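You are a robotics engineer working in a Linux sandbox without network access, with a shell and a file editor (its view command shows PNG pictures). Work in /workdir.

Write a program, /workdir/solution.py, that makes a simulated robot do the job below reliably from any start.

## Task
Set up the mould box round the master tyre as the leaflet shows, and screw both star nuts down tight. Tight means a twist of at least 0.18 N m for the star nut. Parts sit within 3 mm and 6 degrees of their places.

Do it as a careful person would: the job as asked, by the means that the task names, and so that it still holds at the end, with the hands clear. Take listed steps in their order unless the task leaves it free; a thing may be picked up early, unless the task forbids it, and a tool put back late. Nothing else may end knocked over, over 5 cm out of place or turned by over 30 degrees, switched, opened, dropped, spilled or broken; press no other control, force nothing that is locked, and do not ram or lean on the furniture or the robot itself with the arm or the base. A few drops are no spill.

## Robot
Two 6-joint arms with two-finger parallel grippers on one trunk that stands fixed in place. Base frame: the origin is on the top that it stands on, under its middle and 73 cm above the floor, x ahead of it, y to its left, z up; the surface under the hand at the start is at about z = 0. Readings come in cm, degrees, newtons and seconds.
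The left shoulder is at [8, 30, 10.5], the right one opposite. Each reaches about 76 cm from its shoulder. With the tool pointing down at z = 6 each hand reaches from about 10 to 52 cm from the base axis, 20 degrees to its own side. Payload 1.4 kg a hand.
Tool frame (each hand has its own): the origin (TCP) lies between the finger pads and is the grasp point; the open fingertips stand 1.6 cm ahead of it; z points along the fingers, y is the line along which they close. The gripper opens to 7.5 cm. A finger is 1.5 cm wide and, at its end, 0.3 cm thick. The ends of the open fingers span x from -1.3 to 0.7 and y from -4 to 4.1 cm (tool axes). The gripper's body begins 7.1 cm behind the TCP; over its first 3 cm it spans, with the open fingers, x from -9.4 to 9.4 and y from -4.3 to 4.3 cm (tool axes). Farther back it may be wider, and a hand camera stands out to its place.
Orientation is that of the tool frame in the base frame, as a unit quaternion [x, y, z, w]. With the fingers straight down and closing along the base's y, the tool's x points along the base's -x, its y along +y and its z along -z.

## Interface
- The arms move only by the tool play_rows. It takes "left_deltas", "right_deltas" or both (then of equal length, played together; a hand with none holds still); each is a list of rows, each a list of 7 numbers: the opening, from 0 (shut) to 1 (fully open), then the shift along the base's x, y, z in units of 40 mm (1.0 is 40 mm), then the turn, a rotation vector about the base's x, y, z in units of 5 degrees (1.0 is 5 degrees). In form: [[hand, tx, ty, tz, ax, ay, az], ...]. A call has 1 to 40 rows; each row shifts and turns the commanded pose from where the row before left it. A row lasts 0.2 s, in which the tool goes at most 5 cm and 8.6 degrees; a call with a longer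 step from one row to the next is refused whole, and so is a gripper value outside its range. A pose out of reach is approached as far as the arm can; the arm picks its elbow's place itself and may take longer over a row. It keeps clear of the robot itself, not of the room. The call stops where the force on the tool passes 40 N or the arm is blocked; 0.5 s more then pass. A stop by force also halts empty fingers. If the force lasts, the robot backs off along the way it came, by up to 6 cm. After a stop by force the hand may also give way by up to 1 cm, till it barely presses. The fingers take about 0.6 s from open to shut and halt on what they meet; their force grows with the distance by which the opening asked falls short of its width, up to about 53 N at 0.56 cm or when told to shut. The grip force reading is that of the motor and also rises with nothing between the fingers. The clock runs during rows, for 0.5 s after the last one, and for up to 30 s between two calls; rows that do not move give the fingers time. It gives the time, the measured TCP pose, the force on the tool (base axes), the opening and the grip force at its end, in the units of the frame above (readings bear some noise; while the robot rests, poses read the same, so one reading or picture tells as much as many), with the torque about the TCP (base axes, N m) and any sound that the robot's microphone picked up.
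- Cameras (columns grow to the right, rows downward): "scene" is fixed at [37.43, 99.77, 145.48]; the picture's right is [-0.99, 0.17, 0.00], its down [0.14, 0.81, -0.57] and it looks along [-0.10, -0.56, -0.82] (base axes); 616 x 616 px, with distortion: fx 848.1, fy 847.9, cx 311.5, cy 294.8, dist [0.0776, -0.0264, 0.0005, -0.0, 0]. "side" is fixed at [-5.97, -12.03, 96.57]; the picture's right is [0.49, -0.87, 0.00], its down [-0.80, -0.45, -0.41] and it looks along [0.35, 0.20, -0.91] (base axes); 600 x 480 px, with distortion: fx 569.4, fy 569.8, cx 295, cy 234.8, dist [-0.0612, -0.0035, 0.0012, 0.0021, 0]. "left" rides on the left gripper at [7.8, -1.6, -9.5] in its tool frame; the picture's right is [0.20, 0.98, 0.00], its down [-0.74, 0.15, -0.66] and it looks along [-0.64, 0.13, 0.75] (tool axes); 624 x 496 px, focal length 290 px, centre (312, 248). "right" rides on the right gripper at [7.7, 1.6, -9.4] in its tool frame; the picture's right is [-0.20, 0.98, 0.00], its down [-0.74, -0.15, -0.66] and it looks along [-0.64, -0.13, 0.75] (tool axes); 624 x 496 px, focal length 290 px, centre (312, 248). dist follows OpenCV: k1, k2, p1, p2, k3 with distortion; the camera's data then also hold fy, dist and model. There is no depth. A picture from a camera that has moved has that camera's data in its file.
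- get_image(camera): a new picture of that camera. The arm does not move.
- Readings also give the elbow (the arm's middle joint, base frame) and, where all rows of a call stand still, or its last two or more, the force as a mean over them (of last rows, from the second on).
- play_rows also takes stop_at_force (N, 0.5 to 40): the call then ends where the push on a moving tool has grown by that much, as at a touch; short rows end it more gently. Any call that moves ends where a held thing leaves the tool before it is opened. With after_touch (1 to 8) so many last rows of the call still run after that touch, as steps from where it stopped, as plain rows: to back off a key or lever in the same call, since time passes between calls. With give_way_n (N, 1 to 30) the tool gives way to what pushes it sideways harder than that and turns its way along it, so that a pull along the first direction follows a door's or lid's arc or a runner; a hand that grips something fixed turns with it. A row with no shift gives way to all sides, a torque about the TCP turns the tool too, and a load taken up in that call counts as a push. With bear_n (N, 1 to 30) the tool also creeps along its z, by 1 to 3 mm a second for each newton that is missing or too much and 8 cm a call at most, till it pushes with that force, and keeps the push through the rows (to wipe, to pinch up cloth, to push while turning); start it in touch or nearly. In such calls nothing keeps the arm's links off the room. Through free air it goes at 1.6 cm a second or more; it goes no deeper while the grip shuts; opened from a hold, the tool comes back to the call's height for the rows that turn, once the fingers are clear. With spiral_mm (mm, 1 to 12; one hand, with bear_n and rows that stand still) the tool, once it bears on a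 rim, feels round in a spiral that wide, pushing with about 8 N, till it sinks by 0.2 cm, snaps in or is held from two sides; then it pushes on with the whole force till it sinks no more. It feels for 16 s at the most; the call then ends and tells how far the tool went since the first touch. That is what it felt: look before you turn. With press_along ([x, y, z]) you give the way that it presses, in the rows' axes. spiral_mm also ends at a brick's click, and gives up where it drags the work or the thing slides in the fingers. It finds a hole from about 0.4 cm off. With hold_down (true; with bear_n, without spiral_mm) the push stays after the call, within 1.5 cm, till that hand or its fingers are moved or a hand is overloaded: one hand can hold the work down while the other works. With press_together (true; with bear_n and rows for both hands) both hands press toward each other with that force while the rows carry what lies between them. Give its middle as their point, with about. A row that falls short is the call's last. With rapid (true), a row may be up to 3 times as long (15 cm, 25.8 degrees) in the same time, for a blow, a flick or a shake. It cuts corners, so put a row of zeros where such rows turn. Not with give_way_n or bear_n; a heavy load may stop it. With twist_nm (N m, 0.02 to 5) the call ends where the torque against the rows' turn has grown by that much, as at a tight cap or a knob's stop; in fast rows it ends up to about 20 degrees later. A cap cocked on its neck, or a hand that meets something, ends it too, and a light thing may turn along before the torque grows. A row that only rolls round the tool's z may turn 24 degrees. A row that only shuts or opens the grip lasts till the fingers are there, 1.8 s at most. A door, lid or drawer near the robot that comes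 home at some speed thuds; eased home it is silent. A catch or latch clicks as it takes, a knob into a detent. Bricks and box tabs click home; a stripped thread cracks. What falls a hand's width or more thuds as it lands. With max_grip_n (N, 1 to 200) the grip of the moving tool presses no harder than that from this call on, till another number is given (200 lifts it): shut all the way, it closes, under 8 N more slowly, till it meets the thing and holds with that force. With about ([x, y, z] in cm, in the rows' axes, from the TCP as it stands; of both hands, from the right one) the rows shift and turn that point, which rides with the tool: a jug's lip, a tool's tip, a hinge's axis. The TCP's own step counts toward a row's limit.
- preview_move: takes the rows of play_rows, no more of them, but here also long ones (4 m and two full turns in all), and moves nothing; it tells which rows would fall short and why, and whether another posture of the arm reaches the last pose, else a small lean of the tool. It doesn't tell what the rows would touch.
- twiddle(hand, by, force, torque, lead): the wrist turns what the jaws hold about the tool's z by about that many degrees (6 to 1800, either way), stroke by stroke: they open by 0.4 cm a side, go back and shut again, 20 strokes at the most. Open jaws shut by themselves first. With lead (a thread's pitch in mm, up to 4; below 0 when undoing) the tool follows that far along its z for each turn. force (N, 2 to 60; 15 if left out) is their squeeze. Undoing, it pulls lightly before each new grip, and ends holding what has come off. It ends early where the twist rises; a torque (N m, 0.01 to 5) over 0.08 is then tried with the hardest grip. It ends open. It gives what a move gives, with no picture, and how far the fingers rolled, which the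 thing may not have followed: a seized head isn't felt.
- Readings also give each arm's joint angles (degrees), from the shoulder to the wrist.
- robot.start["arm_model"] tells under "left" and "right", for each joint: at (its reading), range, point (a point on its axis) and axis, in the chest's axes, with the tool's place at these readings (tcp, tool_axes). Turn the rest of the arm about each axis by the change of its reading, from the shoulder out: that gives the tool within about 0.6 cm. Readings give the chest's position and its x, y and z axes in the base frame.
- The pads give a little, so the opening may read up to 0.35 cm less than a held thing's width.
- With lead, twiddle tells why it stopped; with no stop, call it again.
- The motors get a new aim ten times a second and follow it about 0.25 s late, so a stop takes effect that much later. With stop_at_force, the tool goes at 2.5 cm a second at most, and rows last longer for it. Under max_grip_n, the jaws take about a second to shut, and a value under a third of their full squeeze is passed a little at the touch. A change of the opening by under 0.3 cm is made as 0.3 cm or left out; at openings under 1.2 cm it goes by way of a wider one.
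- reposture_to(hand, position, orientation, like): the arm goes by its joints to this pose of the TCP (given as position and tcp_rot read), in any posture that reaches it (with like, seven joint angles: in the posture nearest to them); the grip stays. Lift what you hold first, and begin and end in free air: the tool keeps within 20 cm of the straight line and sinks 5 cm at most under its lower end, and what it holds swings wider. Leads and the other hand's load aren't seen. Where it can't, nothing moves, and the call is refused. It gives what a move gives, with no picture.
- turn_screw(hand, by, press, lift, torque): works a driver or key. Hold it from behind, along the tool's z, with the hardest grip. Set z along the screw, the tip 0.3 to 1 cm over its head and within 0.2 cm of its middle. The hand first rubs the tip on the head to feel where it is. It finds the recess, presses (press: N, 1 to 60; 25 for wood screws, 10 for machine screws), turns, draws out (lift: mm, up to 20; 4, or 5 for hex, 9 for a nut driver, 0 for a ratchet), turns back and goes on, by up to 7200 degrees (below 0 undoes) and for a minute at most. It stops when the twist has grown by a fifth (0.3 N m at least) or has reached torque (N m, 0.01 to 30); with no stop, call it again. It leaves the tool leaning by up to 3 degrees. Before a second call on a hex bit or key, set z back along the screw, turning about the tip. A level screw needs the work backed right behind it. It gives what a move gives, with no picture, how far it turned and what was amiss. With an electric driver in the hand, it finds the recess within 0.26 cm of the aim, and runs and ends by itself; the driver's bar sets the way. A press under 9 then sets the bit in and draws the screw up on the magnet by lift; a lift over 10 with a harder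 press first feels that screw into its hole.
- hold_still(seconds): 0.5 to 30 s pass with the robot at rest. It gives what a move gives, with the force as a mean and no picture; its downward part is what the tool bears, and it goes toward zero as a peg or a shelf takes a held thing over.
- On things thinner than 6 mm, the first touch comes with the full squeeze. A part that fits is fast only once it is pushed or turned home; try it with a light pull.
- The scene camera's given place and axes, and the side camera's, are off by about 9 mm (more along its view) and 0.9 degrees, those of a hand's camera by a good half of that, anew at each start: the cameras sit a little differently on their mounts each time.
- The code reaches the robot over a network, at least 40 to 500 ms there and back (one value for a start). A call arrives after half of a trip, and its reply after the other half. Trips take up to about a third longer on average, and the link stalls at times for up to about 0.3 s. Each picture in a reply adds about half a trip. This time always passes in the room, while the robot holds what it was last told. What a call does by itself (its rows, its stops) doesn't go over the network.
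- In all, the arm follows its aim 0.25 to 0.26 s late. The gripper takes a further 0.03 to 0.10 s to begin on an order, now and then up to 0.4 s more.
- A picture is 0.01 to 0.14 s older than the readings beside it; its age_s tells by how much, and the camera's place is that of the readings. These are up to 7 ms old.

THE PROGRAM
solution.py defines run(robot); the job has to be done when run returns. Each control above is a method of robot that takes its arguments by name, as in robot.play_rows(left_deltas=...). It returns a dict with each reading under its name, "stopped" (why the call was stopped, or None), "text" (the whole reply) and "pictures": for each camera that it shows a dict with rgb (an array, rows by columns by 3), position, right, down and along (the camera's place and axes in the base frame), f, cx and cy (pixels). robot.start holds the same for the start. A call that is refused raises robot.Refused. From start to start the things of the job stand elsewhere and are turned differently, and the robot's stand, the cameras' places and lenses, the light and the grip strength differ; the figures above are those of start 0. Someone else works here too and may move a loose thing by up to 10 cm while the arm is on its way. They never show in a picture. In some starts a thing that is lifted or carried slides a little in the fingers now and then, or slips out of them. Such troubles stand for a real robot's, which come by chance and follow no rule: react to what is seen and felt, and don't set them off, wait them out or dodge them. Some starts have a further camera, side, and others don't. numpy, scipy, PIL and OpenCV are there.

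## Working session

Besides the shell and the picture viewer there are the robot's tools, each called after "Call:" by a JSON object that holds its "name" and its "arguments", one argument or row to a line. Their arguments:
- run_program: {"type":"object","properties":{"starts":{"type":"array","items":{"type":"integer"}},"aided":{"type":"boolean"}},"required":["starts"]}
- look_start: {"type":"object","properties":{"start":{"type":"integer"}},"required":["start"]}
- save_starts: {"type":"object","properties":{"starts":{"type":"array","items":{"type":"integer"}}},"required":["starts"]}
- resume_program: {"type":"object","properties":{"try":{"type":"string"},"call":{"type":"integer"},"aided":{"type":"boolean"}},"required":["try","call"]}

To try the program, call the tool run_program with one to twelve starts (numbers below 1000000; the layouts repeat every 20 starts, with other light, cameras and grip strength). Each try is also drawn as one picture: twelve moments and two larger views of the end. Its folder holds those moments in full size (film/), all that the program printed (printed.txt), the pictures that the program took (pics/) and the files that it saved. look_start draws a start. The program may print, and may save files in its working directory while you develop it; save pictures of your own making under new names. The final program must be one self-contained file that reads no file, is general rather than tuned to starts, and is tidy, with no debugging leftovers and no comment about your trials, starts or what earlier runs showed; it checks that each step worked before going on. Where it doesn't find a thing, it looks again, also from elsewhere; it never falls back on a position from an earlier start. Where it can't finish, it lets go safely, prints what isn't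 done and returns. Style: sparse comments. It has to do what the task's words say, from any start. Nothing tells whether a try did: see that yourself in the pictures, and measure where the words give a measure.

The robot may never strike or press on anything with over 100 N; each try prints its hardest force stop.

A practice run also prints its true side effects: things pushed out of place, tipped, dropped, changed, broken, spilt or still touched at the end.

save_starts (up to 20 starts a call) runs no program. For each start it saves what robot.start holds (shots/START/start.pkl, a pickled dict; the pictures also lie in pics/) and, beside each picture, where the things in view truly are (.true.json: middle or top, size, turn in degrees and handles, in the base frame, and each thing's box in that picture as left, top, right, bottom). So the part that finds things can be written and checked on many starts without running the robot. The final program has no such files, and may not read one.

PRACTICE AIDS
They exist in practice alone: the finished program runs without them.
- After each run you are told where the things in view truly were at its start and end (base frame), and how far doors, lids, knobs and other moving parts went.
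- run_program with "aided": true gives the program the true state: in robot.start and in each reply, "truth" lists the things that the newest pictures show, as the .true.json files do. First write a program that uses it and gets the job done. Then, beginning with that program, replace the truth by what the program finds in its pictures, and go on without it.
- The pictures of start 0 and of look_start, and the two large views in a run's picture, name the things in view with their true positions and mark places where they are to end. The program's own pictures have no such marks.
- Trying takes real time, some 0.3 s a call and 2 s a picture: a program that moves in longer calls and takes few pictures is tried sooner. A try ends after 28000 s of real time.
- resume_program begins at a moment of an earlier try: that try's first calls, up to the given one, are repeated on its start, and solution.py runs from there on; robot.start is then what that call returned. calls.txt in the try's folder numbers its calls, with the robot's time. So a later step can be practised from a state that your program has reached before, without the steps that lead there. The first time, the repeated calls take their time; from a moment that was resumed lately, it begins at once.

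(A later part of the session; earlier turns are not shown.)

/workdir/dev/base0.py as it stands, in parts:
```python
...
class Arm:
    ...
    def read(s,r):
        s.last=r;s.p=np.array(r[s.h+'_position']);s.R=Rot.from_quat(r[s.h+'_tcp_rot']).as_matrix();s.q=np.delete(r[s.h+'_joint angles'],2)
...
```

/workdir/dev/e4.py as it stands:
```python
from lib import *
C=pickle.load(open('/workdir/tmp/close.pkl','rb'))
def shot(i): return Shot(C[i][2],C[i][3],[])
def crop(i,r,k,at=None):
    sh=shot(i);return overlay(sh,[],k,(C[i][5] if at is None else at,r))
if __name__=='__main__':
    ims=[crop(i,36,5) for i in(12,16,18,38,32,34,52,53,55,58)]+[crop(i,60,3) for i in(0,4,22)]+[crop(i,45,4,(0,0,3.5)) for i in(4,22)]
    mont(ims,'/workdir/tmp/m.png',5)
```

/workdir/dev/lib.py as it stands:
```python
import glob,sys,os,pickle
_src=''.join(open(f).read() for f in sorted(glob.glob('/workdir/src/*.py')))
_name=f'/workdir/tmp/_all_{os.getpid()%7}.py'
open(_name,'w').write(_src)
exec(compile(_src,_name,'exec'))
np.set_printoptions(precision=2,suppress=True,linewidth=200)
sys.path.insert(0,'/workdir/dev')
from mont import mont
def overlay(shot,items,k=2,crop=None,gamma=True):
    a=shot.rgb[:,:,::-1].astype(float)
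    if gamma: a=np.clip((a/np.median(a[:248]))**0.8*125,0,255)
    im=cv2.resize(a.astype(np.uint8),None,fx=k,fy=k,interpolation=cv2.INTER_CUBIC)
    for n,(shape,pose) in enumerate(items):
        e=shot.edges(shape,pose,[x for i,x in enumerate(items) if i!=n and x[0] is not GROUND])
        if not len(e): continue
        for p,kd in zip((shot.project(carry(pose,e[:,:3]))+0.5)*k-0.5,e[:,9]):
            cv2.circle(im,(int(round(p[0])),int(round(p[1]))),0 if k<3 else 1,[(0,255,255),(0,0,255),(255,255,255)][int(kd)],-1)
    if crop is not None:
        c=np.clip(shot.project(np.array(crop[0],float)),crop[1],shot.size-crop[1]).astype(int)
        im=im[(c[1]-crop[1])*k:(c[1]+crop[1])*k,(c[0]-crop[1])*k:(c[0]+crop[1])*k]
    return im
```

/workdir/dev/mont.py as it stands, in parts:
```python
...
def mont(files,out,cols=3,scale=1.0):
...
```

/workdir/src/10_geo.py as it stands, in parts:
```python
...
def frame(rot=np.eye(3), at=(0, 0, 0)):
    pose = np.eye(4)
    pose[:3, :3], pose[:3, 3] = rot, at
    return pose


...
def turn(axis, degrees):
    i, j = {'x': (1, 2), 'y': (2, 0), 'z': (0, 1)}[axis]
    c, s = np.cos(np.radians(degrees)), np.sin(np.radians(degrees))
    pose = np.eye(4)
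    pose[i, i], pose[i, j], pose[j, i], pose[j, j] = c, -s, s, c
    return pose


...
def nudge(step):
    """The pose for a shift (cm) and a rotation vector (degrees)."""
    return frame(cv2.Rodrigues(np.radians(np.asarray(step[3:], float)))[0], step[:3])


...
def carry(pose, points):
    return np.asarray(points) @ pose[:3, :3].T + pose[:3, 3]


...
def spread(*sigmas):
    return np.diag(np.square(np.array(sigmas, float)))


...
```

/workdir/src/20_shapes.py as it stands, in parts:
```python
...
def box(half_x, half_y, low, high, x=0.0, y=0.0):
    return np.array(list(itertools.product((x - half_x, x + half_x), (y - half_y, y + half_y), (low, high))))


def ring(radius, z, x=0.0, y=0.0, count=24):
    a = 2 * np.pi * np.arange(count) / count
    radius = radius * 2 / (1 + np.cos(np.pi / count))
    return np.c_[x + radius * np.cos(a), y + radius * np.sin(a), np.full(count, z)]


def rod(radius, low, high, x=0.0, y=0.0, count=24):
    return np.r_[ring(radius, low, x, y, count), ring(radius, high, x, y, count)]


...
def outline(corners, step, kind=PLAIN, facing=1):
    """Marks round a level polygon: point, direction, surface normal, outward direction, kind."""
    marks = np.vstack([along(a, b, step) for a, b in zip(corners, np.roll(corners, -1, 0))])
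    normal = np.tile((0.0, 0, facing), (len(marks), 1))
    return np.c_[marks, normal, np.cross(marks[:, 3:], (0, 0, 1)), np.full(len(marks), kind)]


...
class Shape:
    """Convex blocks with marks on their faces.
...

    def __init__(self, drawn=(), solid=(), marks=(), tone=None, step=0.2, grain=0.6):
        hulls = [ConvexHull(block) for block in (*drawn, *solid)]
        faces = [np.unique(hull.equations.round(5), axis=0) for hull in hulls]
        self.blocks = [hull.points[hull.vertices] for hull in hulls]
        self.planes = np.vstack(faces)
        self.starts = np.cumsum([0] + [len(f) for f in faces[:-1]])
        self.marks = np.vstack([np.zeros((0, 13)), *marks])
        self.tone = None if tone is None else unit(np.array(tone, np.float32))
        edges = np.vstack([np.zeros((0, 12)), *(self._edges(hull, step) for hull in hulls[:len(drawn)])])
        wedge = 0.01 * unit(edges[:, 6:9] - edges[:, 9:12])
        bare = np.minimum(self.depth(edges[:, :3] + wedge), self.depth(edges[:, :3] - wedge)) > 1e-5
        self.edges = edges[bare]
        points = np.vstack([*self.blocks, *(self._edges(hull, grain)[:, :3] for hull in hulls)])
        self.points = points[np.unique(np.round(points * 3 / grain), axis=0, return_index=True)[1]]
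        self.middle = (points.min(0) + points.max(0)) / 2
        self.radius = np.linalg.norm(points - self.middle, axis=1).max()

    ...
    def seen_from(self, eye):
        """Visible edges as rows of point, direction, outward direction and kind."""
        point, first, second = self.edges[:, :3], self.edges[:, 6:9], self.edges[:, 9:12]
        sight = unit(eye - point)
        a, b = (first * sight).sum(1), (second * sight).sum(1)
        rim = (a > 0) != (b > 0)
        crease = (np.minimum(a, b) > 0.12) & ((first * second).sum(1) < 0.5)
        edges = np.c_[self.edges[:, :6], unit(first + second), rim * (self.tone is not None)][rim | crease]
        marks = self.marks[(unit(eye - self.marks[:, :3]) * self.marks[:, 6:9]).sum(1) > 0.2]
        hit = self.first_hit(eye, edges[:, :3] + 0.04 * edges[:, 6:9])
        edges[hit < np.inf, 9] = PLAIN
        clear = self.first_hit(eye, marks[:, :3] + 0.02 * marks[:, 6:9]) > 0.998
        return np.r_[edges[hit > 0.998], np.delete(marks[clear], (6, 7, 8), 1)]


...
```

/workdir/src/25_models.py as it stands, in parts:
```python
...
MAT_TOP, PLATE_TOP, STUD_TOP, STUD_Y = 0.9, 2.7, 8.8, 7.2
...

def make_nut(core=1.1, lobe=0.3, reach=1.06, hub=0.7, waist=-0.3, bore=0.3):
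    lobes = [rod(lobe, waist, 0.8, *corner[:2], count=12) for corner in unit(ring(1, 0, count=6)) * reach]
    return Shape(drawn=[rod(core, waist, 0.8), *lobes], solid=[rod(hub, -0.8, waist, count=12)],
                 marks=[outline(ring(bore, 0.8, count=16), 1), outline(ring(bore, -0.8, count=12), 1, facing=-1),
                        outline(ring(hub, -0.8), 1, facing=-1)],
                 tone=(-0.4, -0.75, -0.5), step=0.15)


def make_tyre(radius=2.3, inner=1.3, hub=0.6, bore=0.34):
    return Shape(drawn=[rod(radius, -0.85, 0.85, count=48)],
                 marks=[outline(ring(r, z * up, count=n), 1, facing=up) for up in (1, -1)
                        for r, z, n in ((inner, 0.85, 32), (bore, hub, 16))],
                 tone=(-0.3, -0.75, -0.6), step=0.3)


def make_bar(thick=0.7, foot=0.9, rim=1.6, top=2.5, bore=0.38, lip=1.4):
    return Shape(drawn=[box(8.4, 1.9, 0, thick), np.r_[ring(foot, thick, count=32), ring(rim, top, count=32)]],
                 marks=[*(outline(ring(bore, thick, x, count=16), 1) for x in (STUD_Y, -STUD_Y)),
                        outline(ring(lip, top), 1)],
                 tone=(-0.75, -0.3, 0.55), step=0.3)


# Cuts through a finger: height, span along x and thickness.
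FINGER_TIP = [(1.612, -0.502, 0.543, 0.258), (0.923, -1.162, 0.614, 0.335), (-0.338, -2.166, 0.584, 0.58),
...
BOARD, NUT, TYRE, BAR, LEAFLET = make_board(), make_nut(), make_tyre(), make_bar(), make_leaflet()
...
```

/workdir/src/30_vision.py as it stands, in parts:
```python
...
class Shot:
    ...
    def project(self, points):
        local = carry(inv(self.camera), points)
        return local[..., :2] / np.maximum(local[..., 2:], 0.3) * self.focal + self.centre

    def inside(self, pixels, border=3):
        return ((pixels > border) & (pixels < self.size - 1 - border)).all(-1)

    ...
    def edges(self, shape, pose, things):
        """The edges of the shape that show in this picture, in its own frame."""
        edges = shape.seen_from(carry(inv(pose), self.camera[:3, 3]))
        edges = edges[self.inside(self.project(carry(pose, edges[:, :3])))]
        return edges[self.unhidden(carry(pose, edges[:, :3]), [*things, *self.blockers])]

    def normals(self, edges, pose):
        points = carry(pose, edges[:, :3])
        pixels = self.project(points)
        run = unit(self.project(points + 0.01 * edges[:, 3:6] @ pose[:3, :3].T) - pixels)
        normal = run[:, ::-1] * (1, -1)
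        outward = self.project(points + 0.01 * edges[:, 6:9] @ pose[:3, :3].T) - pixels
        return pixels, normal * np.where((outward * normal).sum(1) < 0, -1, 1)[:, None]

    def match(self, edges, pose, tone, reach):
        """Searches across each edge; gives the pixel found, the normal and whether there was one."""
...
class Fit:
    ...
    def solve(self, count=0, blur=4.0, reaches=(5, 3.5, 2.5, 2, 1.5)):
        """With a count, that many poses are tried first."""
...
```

View /workdir/tmp/m.png

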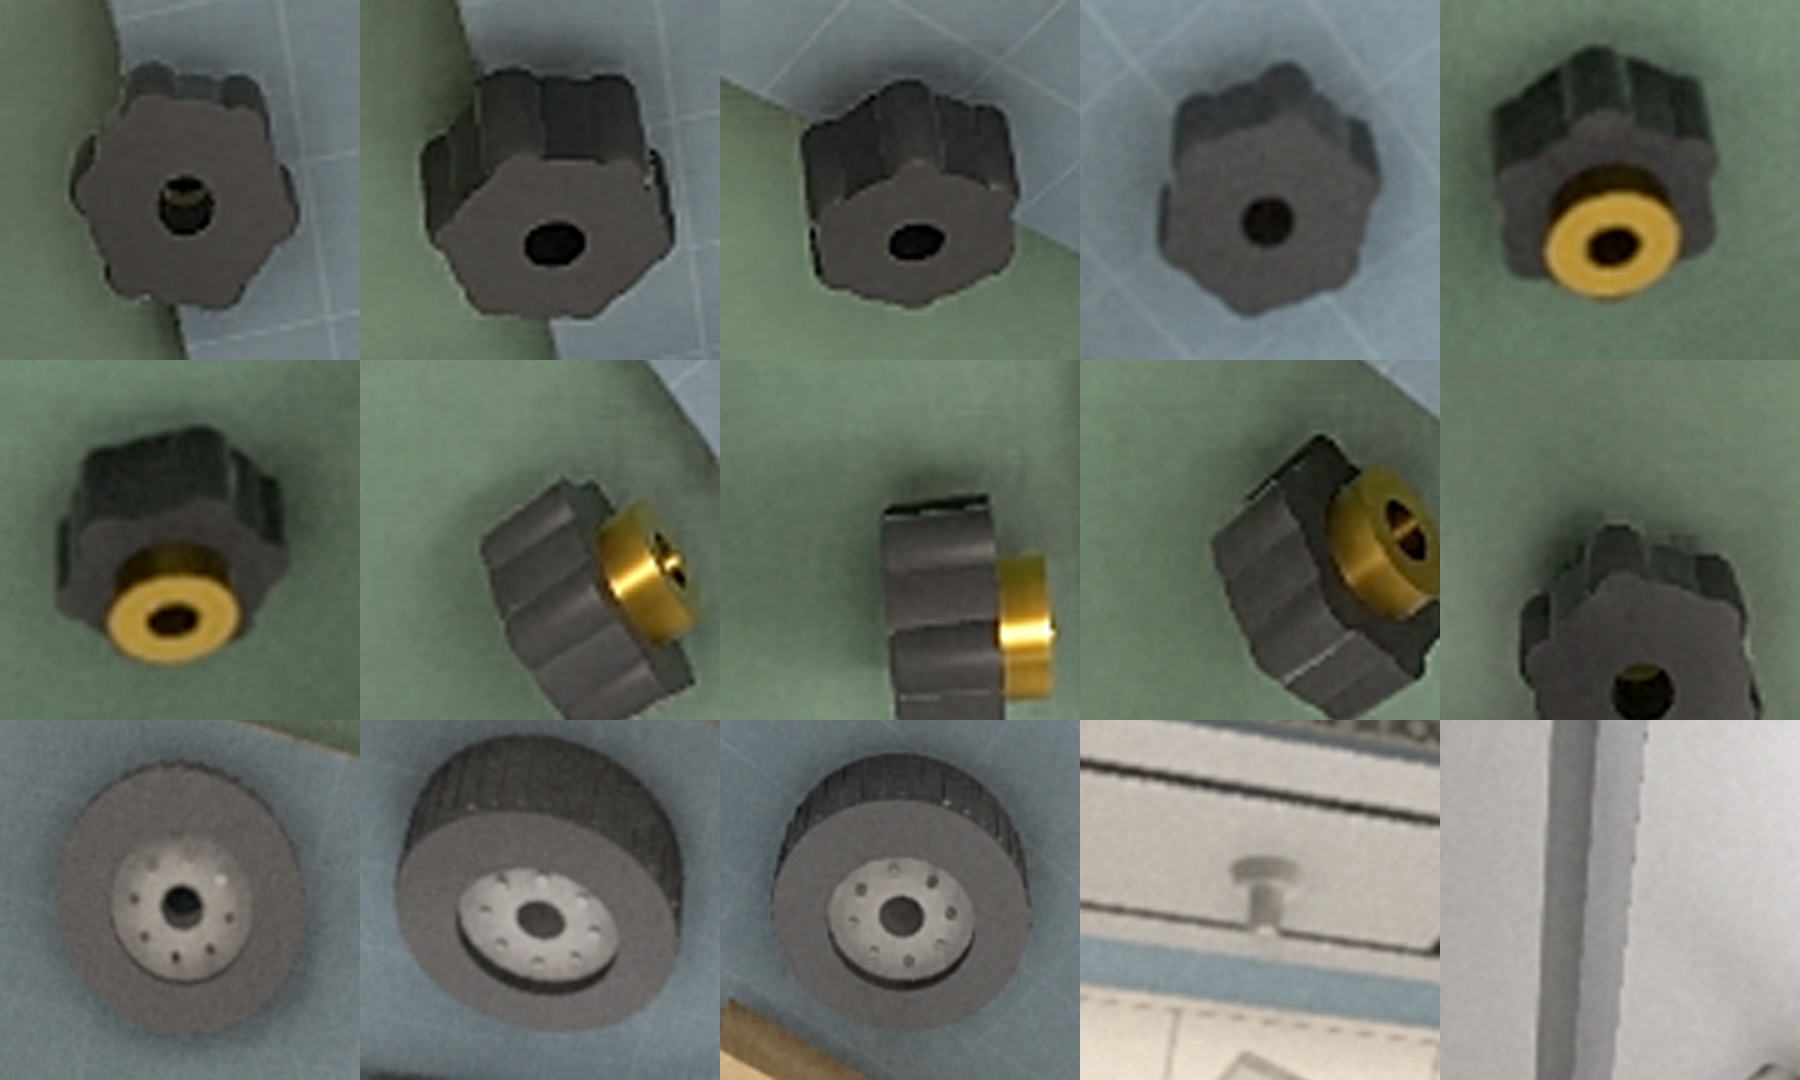

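```bash
cd /workdir/dev; cat > pf.py <<'E'
from e4 import *
from scipy.spatial import cKDTree
def dist(shape,shot,pose,pts,nrm):
    e=shape.seen_from(carry(inv(pose),shot.camera[:3,3]));u,n=shot.normals(e,pose)
    d,i=cKDTree(u).query(pts,k=4);c=abs((n[i]*nrm[:,None]).sum(2));i=i[np.arange(len(i)),(d+20*(1-c)).argmin(1)]
    return ((pts-u[i])*n[i]).sum(1)*np.sign((n[i]*nrm).sum(1))
def parfit(make,par,items,reaches=(4,3,2.5,2,2,1.5)):
    """items: shot, guess, sigmas(6)"""
    keys=list(par);x=np.array([par[k] for k in keys],float);steps=np.zeros((len(items),6))
    for reach in reaches:
        sh=make(**dict(zip(keys,x)));pert=[make(**dict(zip(keys,x+0.004*v))) for v in np.eye(len(x))];Js=[]
        for (shot,g,sg),st in zip(items,steps):
            pose=g@nudge(st);e=shot.edges(sh,pose,[]);p,n,ok=shot.match(e,pose,sh.tone,reach);p,n=p[ok],n[ok]
            r=dist(sh,shot,pose,p,n);A=np.array([(dist(q,shot,pose,p,n)-r)/0.004 for q in pert]).T
            B=np.array([(dist(sh,shot,g@nudge(st+0.002*v),p,n)-r)/0.002 for v in np.eye(6)]).T
            k=(abs(A).max(1)<60)&(abs(B).max(1)<60);Js.append((r[k],A[k],B[k]))
        dx=np.zeros(len(x));dp=np.zeros((len(Js),6))
        for it in range(6):
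            H=np.eye(len(x))*30;b=np.zeros(len(x));Q=[]
            for k,(r,A,B) in enumerate(Js):
                Pr=1/np.array(items[k][2])**2
                w=1/(1+((r+A@dx+B@dp[k])/(reach/3))**2)**2;iB=np.linalg.inv(B.T@(B*w[:,None])+np.diag(Pr));C_=A.T@(B*w[:,None]);bb=B.T@(w*r)+Pr*steps[k]
                H=H+A.T@(A*w[:,None])-C_@iB@C_.T;b=b+A.T@(w*r)-C_@iB@bb;Q.append((iB,C_,bb))
            dx=-np.linalg.solve(H,b);dp=np.array([-iB@(bb+C_.T@dx) for iB,C_,bb in Q])
        x+=dx;steps+=dp
    print({k:round(float(v),3) for k,v in zip(keys,x)},np.sqrt(np.diag(np.linalg.inv(H))).round(3),'med',np.median(abs(np.concatenate([j[0] for j in Js]))),steps.mean(0),steps.std(0))
    sh=make(**dict(zip(keys,x)))
    return sh,[g@nudge(st) for (shot,g,sg),st in zip(items,steps)]
def start(shape,i,guess,sg,count=3000):
    s=shot(i);f=Fit(shape,guess,frame(at=guess[:3,3]),spread(*sg),[s]).solve(count);print(i,round(f.share,2),f.step,end=';');return s,f.pose
if __name__=='__main__':
    ims=[]
    it=[(*start(NUT,i,frame(at=C[i][5])@turn('x',C[i][7]),(.4,.4,.03,.3,.3,20)),(.3,.3,.06,.5,.5,5)) for i in list(range(12,19))+list(range(32,42))]
    it+=[(*start(NUT,i,frame(at=C[i][5]+[0,0.8,0])@turn('z',-5+d)@turn('x',90)@turn('z',0),(1,1,.05,3,20,15),9000),(.3,.3,.3,5,5,5)) for i,d in((52,0),(53,0),(55,0))]
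    sh,P=parfit(make_nut,dict(core=1.1,lobe=.3,reach=1.06,hub=.7,waist=-.3,bore=.3),it)
    ims+=[overlay(it[k][0],[(sh,P[k])],5,(P[k][:3,3],36)) for k in(0,4,7,17,18)]
    it=[(*start(TYRE,i,frame(at=C[i][5]),(.4,.4,.03,.3,.3,1)),(.3,.3,.06,.5,.5,1)) for i in list(range(6))+list(range(19,23))+list(range(42,49))]
    sh,P=parfit(make_tyre,dict(radius=2.3,inner=1.3,hub=.6,bore=.34),it)
    ims+=[overlay(it[k][0],[(sh,P[k])],3,(P[k][:3,3],60)) for k in(0,4)]
    it=[(*start(BAR,i,frame(at=C[i][5]-[0,0,1.45])@turn('z',C[i][6]),(.4,.4,.3,4,4,2),9000),(.3,.3,.3,3,3,3)) for i in list(range(6,12))+list(range(26,32))+[49,50]]
    sh,P=parfit(make_bar,dict(thick=.7,foot=.9,rim=1.6,top=2.5,bore=.38,lip=1.4),it)
    mont(ims,'/workdir/tmp/a.png',5)
    mont([cv2.imread('/workdir/tmp/a.png'),np.hstack([overlay(it[k][0],[(sh,P[k])],3,(P[k][:3,3],100)) for k in(0,4,10)])],'/workdir/tmp/m.png',1)
E
python pf.py
```

```text
12 0.87 [ 0.    0.02 -0.    0.   -0.01  9.47];13 0.74 [ 0.01  0.01 -0.01  0.01 -0.01  9.05];14 0.71 [ 0.02 -0.01 -0.    0.01  0.01 10.17];15 0.83 [-0.01  0.05 -0.    0.01 -0.01 10.08];16 0.88 [ 0.    0.02 -0.    0.01  0.01  9.2 ];17 0.9 [ 0.03  0.   -0.    0.01 -0.01  9.38];18 0.92 [ 0.    0.05 -0.01  0.   -0.   10.37];32 0.61 [ 0.09 -0.19  0.   -0.01 -0.03 -3.46];33 0.74 [ 0.05 -0.22  0.    0.02 -0.04 -4.02];34 0.56 [ 0.03 -0.28  0.01  0.01 -0.04 -4.34];35 0.88 [ 0.02  0.01 -0.    0.01 -0.   11.88];36 0.81 [ 0.02  0.02 -0.    0.01  0.01 11.47];37 0.76 [ 0.02  0.04 -0.    0.01  0.01 11.11];38 0.9 [ 0.02  0.02 -0.    0.01 -0.   11.33];39 0.82 [ 0.03  0.03 -0.   -0.   -0.   10.51];40 0.76 [ 0.04  0.03 -0.   -0.   -0.01  9.83];41 0.88 [ 0.01  0.03 -0.   -0.02 -0.03 12.68];52 0.95 [ 0.95 -0.68 -0.    1.99 -2.39 -1.28];53 0.69 [ 0.92 -0.35  0.    0.4   6.62 -3.07];55 0.65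 [ 1.01 -0.51  0.02  3.79 -2.29  0.29];{'core': 1.153, 'lobe': 0.333, 'reach': 1.009, 'hub': 0.716, 'waist': -0.298, 'bore': 0.31} [0.   0.01 0.02 0.01 0.01 0.  ] med 0.2043550163486356 [-0.01  0.02 -0.01 -0.03  0.    0.14] [0.05 0.07 0.04 0.13 0.16 0.64]
0 0.38 [-0.08  0.    0.    0.01 -0.02 -0.  ];1 0.6 [ 0.01  0.03 -0.   -0.04 -0.01  0.  ];2 0.65 [ 0.02  0.02 -0.   -0.04  0.    0.  ];3 0.75 [ 0.01 -0.01 -0.    0.04 -0.04  0.  ];4 0.87 [-0.01  0.01 -0.01  0.01  0.01  0.01];5 0.95 [-0.01  0.05 -0.01 -0.    0.    0.01];19 0.25 [-0.01  0.01 -0.    0.   -0.02  0.  ];20 0.56 [ 0.01  0.02  0.01 -0.04 -0.05 -0.01];21 0.6 [ 0.01  0.01  0.   -0.03  0.   -0.  ];22 0.76 [ 0.   -0.01 -0.    0.02 -0.02 -0.01];42 0.59 [-0.01  0.   -0.   -0.01 -0.02  0.01];43 0.76 [ 0.    0.03 -0.   -0.02 -0.02 -0.  ];44 0.65 [ 0.01  0.03 -0.   -0.04 -0.01 -0.  ];45 0.81 [-0.01 -0.02 -0.    0.   -0.01  0.  ];46 0.89 [-0.02  0.   -0.01  0.   -0.02 -0.03];47 0.94 [-0.01  0.05 -0.01  0.01  0.   -0.01];48 0.9 [-0.01 -0.01 -0.01  0.03  0.01 -0.01];{'radius': 2.294, 'inner': 1.333, 'hub': 0.6, 'bore': 0.34} [0.   0.   0.18 0.18] med 0.16748203336984369 [ 0.   -0.   -0.01 -0.01 -0.03 -0.  ] [0.01 0.01 0.01 0.04 0.03 0.01]
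6 0.88 [-0.1   0.02  0.08 -0.32  4.79 -0.28];7 0.81 [-0.19  0.06  0.04  1.19  5.03 -0.52];8 0.97 [-0.08 -0.02  0.16  0.41  6.27  0.11];9 0.91 [-0.05  0.01  0.17  0.22  6.25  0.13];10 0.92 [ 0.03  0.14  0.06  0.4   6.01 -0.29];11 0.9 [-0.07 -0.05  0.16 -0.06  5.88  0.35];26 0.97 [ 0.16  0.02  0.23 -1.1  -3.95 -0.19];27 0.92 [ 0.18  0.02  0.21 -0.94 -4.04 -0.16];28 0.91 [ 0.34 -0.58 -0.01  0.79 -5.41 -0.47];29 0.85 [ 0.49  0.02  0.08 -0.24 -4.61 -0.42];30 0.9 [ 0.13  0.01  0.25 -0.48 -4.74 -0.46];31 0.92 [ 0.1   0.01  0.24  0.74 -5.05 -0.37];49 0.92 [ 0.46  0.08 -0.1  -0.54 -4.74 -0.03];50 0.93 [ 0.15 -0.02  0.17  0.27 -4.15  0.47];{'thick': 0.717, 'foot': 0.82, 'rim': 1.457, 'top': 2.349, 'bore': 0.358, 'lip': 1.46} [0.01 0.01 0.   0.01 0.01 0.  ] med 0.14007823168934358 [ 0.04  0.01 -0.    0.07  0.36 -0.08] [0.07 0.02 0.03 0.53 0.37 0.21]
```

View /workdir/tmp/m.png

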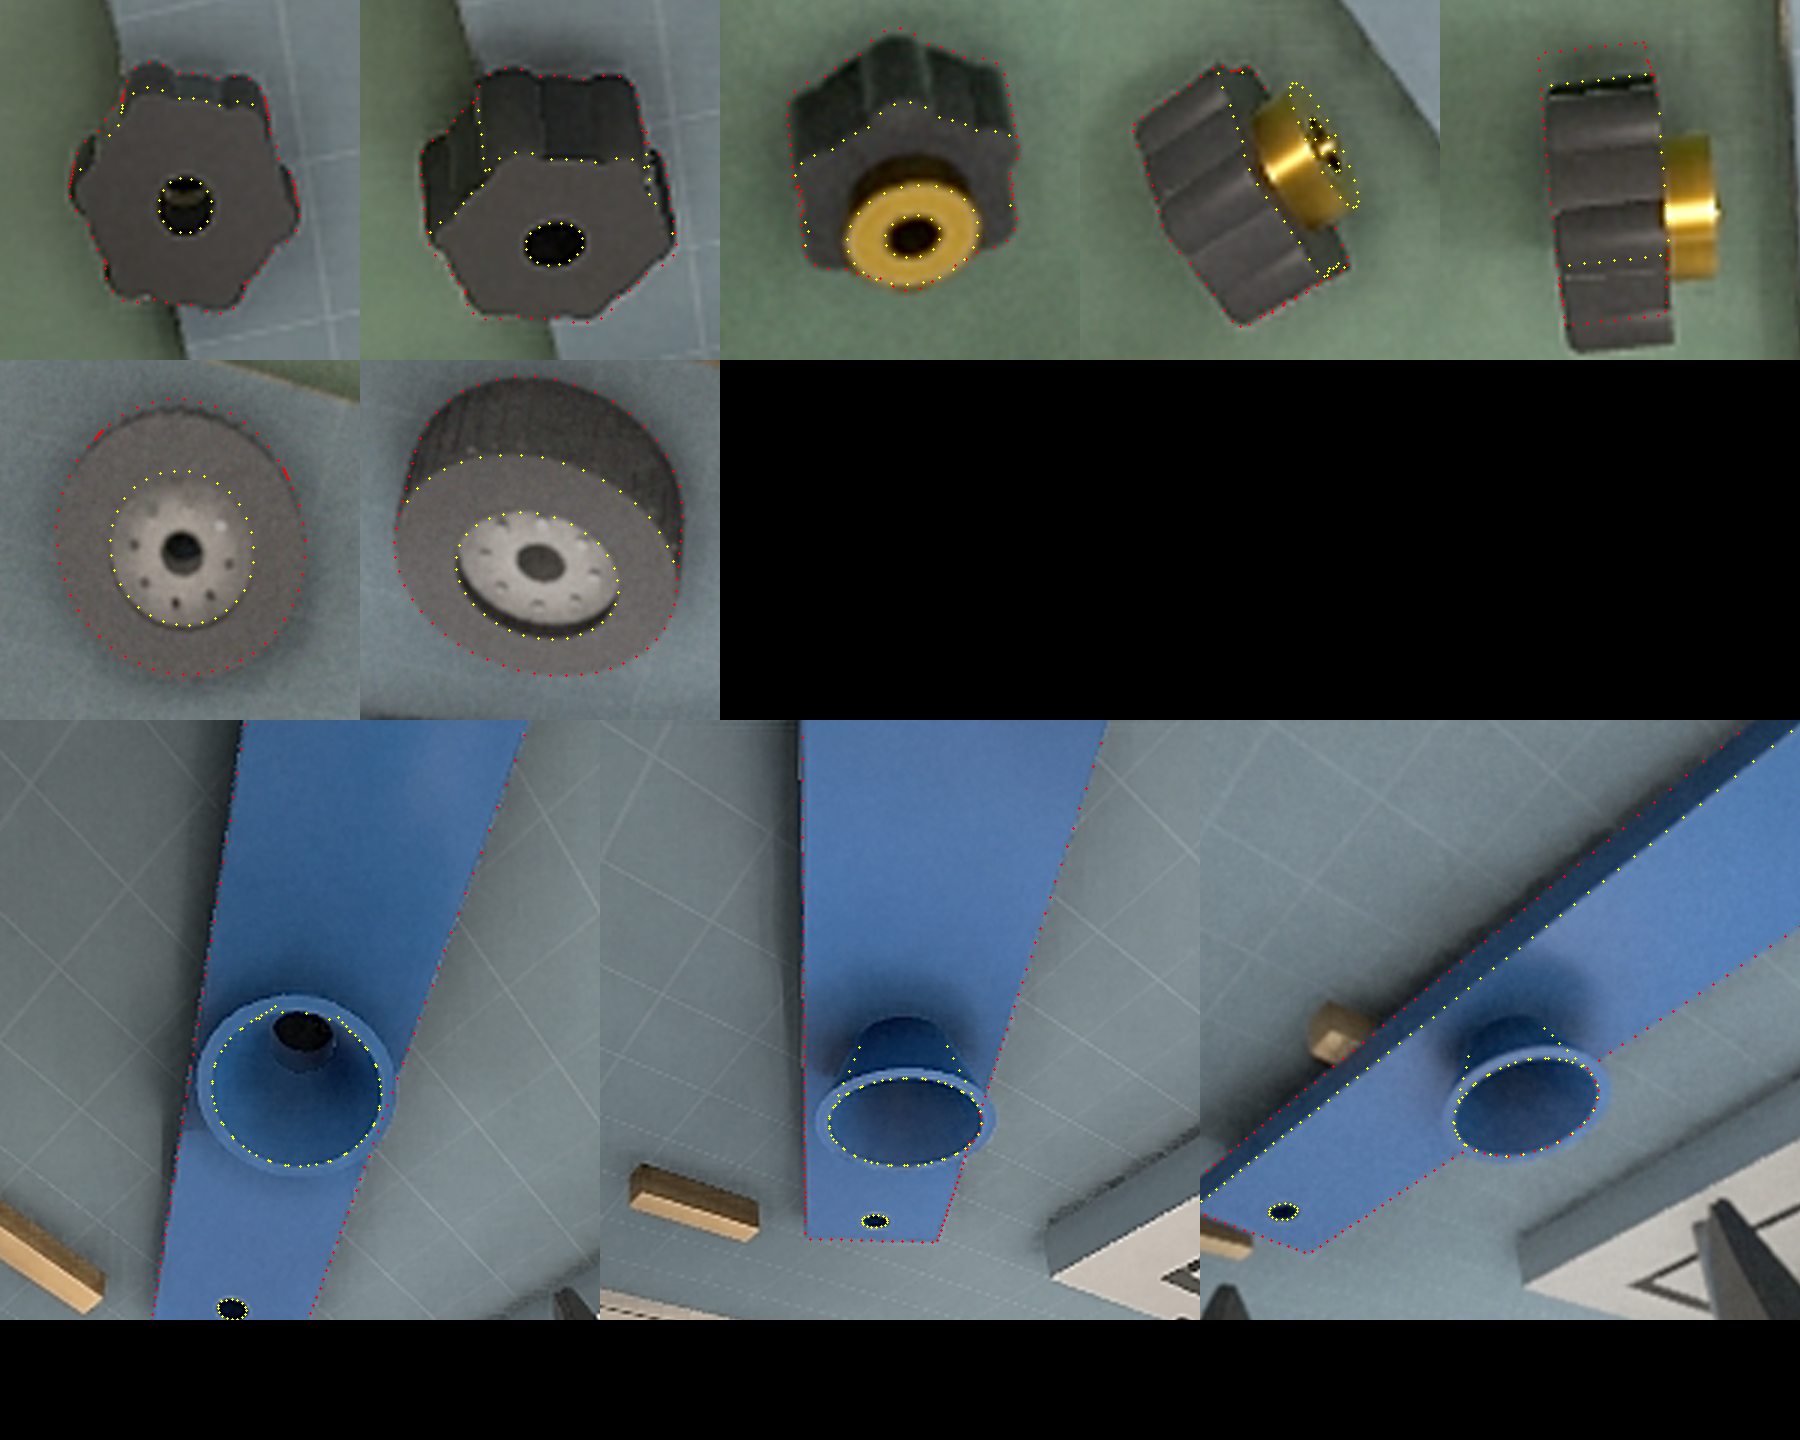

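```bash
cd /workdir; python - <<'E'
s=open('src/20_shapes.py').read()
s=s.replace("tone=None, step=0.2, grain=0.6):","tone=None, step=0.2, grain=0.6, sunk=0.02):")
s=s.replace("self.marks = np.vstack([np.zeros((0, 13)), *marks])","self.marks, self.sunk = np.vstack([np.zeros((0, 13)), *marks]), sunk")
s=s.replace("marks[:, :3] + 0.02 * marks[:, 6:9]","marks[:, :3] + self.sunk * marks[:, 6:9]")
open('src/20_shapes.py','w').write(s)
s=open('src/25_models.py').read()
s=s.replace("core=1.1, lobe=0.3, reach=1.06, hub=0.7, waist=-0.3, bore=0.3","core=1.15, lobe=0.335, reach=1.01, hub=0.71, waist=-0.3, bore=0.31")
s=s.replace("radius=2.3, inner=1.3, hub=0.6, bore=0.34","radius=2.295, inner=1.335, hub=0.6, bore=0.34").replace("tone=(-0.3, -0.75, -0.6), step=0.3)","tone=(-0.3, -0.75, -0.6), step=0.3, sunk=0.45)")
a=s.index('def make_bar');b=s.index('# Cuts through')
s=s[:a]+'''def make_bar(thick=0.7, foot=0.82, neck=1.5, under=2.3, rim=1.68, top=2.45, bore=0.36, lip=1.46):
    funnel = [np.r_[ring(foot, thick, count=32), ring(neck, under, count=32)], rod(rim, under, top, count=32)]
    return Shape(drawn=[box(8.4, 1.9, 0, thick), *funnel],
                 marks=[*(outline(ring(bore, thick, x, count=16), 1) for x in (STUD_Y, -STUD_Y)),
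                        outline(ring(lip, top), 1)],
                 tone=(-0.75, -0.3, 0.55), step=0.3)


'''+s[b:]
open('src/25_models.py','w').write(s)
E
cd dev; cat > pf2.py <<'E'
from pf import *
import io,contextlib
with contextlib.redirect_stdout(io.StringIO()):
    it=[(*start(TYRE,i,frame(at=C[i][5]),(.4,.4,.03,.3,.3,1)),(.3,.3,.06,.5,.5,1)) for i in list(range(6))+list(range(19,23))+list(range(42,49))]
    it2=[(*start(BAR,i,frame(at=C[i][5]-[0,0,1.45])@turn('z',C[i][6]),(.4,.4,.3,4,4,2),9000),(.3,.3,.3,3,3,3)) for i in list(range(6,12))+list(range(26,32))+[49,50]]
sh,P=parfit(make_tyre,dict(radius=2.3,inner=1.3,hub=.55,bore=.36),it)
ims=[overlay(it[k][0],[(sh,P[k])],3,(P[k][:3,3],60)) for k in(0,4)]
sh,P=parfit(make_bar,dict(thick=.7,foot=.82,neck=1.5,under=2.3,rim=1.68,top=2.45,bore=.36,lip=1.46),it2,(2,2,1.5,1.5,1.5))
ims+=[overlay(it2[k][0],[(sh,P[k])],3,(P[k][:3,3],60)) for k in(0,4,10)]
good=[i for i in range(len(C)) if C[i][4] and i<51]
def near(p,d): return [i for i in good if np.linalg.norm(C[i][3][:3,3]-p)<d and shot(i).inside(shot(i).project(np.array(p,float)),20) and shot(i).project(np.array(p,float))[1]<230]
fix=(.02,.02,.02,.03,.03,.03)
def pin(foot=0.8,collar=0.7,ct=3.2,r=0.3,pt=4.7): return Shape(drawn=[np.r_[ring(foot,2.7),ring(collar,ct)],rod(r,ct,pt)],step=0.08)
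I=near((0,0,3),30);print(I)
sh,P=parfit(pin,dict(foot=0.8,collar=0.7,ct=3.2,r=0.3,pt=4.7),[(shot(i),np.eye(4),fix) for i in I],(4,3,3,2,2,1.5))
ims+=[overlay(shot(i),[(sh,np.eye(4))],9,((0,0,3.5),20)) for i in sorted(I,key=lambda i:np.linalg.norm(C[i][3][:3,3]))[:5]]
def rests(x0=.5,x1=9.5,y=-18.5,hx=.4,hy=1.7,top=1.8): return Shape(drawn=[box(hx,hy,.9,top,x,y) for x in(x0,x1)],tone=(1,.3,-.5))
I=near((9.5,-18.5,1.5),30);print(I)
sh,P=parfit(rests,dict(x0=.5,x1=9.5,y=-18.5,hx=.4,hy=1.7,top=1.8),[(shot(i),np.eye(4),fix) for i in I],(5,4,3,2,2,1.5))
ims+=[overlay(shot(i),[(sh,np.eye(4))],3,((9.5,-18.5,1.5),60)) for i in I[:2]]
for y,hy in((22,7.01),(-30.5,4.76)):
    def rack(x=5.75,y=y,hx=5.26,hy=hy,top=2.7): return Shape(drawn=[box(hx,hy,.9,top,x,y)],tone=(1,.3,-.5),step=.3)
    I=near((5.75,y,2.7),32);print(I)
    sh,P=parfit(rack,dict(x=5.75,y=y,hx=5.26,hy=hy,top=2.7),[(shot(i),np.eye(4),fix) for i in I],(5,4,3,2,2,1.5))
    ims+=[overlay(shot(i),[(sh,np.eye(4))],2,((5.75,y,2.7),90)) for i in I[:2]]
mont(ims[:15],'/workdir/tmp/m.png',5)
E
python pf2.py
```

```text
{'radius': 2.296, 'inner': 1.334, 'hub': 0.457, 'bore': 0.409} [0.   0.   0.01 0.  ] med 0.1558571457846876 [ 0.01 -0.   -0.01 -0.01 -0.01 -0.  ] [0.03 0.01 0.01 0.04 0.05 0.01]
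{'thick': 0.72, 'foot': 0.858, 'neck': 1.529, 'under': 2.313, 'rim': 1.709, 'top': 2.352, 'bore': 0.356, 'lip': 1.456} [0.01 0.03 0.04 0.02 0.   0.01 0.01 0.  ] med 0.13025173544755023 [-0.01 -0.    0.01  0.1   0.05 -0.11] [0.05 0.03 0.05 0.77 0.41 0.19]
[2, 44, 45, 48]
{'foot': 0.89, 'collar': 0.696, 'ct': 3.203, 'r': 0.39, 'pt': 4.573} [0.01 0.01 0.01 0.01 0.03] med 0.1076417416298934 [ 0.  0.  0. -0.  0.  0.] [0.   0.01 0.   0.   0.   0.  ]
[6, 7, 8, 9, 10, 11, 26, 27, 28, 29, 30, 31, 33, 49, 50]
{'x0': 0.532, 'x1': 9.53, 'y': -18.489, 'hx': 0.39, 'hy': 1.677, 'top': 1.757} [0.01 0.01 0.01 0.   0.01 0.01] med 0.19174790382095697 [-0. -0.  0. -0. -0.  0.] [0.   0.01 0.   0.   0.   0.  ]
[20, 21, 24, 25]
{'x': 5.795, 'y': 22.007, 'hx': 5.267, 'hy': 7.015, 'top': 2.652} [0.03 0.01 0.03 0.01 0.01] med 0.12054029106927137 [-0.   -0.    0.01  0.01 -0.   -0.  ] [0.   0.01 0.01 0.   0.   0.01]
[9, 11, 14, 15, 16, 17, 18, 26, 29, 30, 31, 41, 49]
{'x': 5.81, 'y': -30.485, 'hx': 5.275, 'hy': 4.295, 'top': 2.651} [0.02 0.01 0.01 0.01 0.01] med 0.13904091715425593 [ 0.    0.    0.01 -0.01 -0.    0.  ] [0.   0.01 0.   0.01 0.   0.  ]
```

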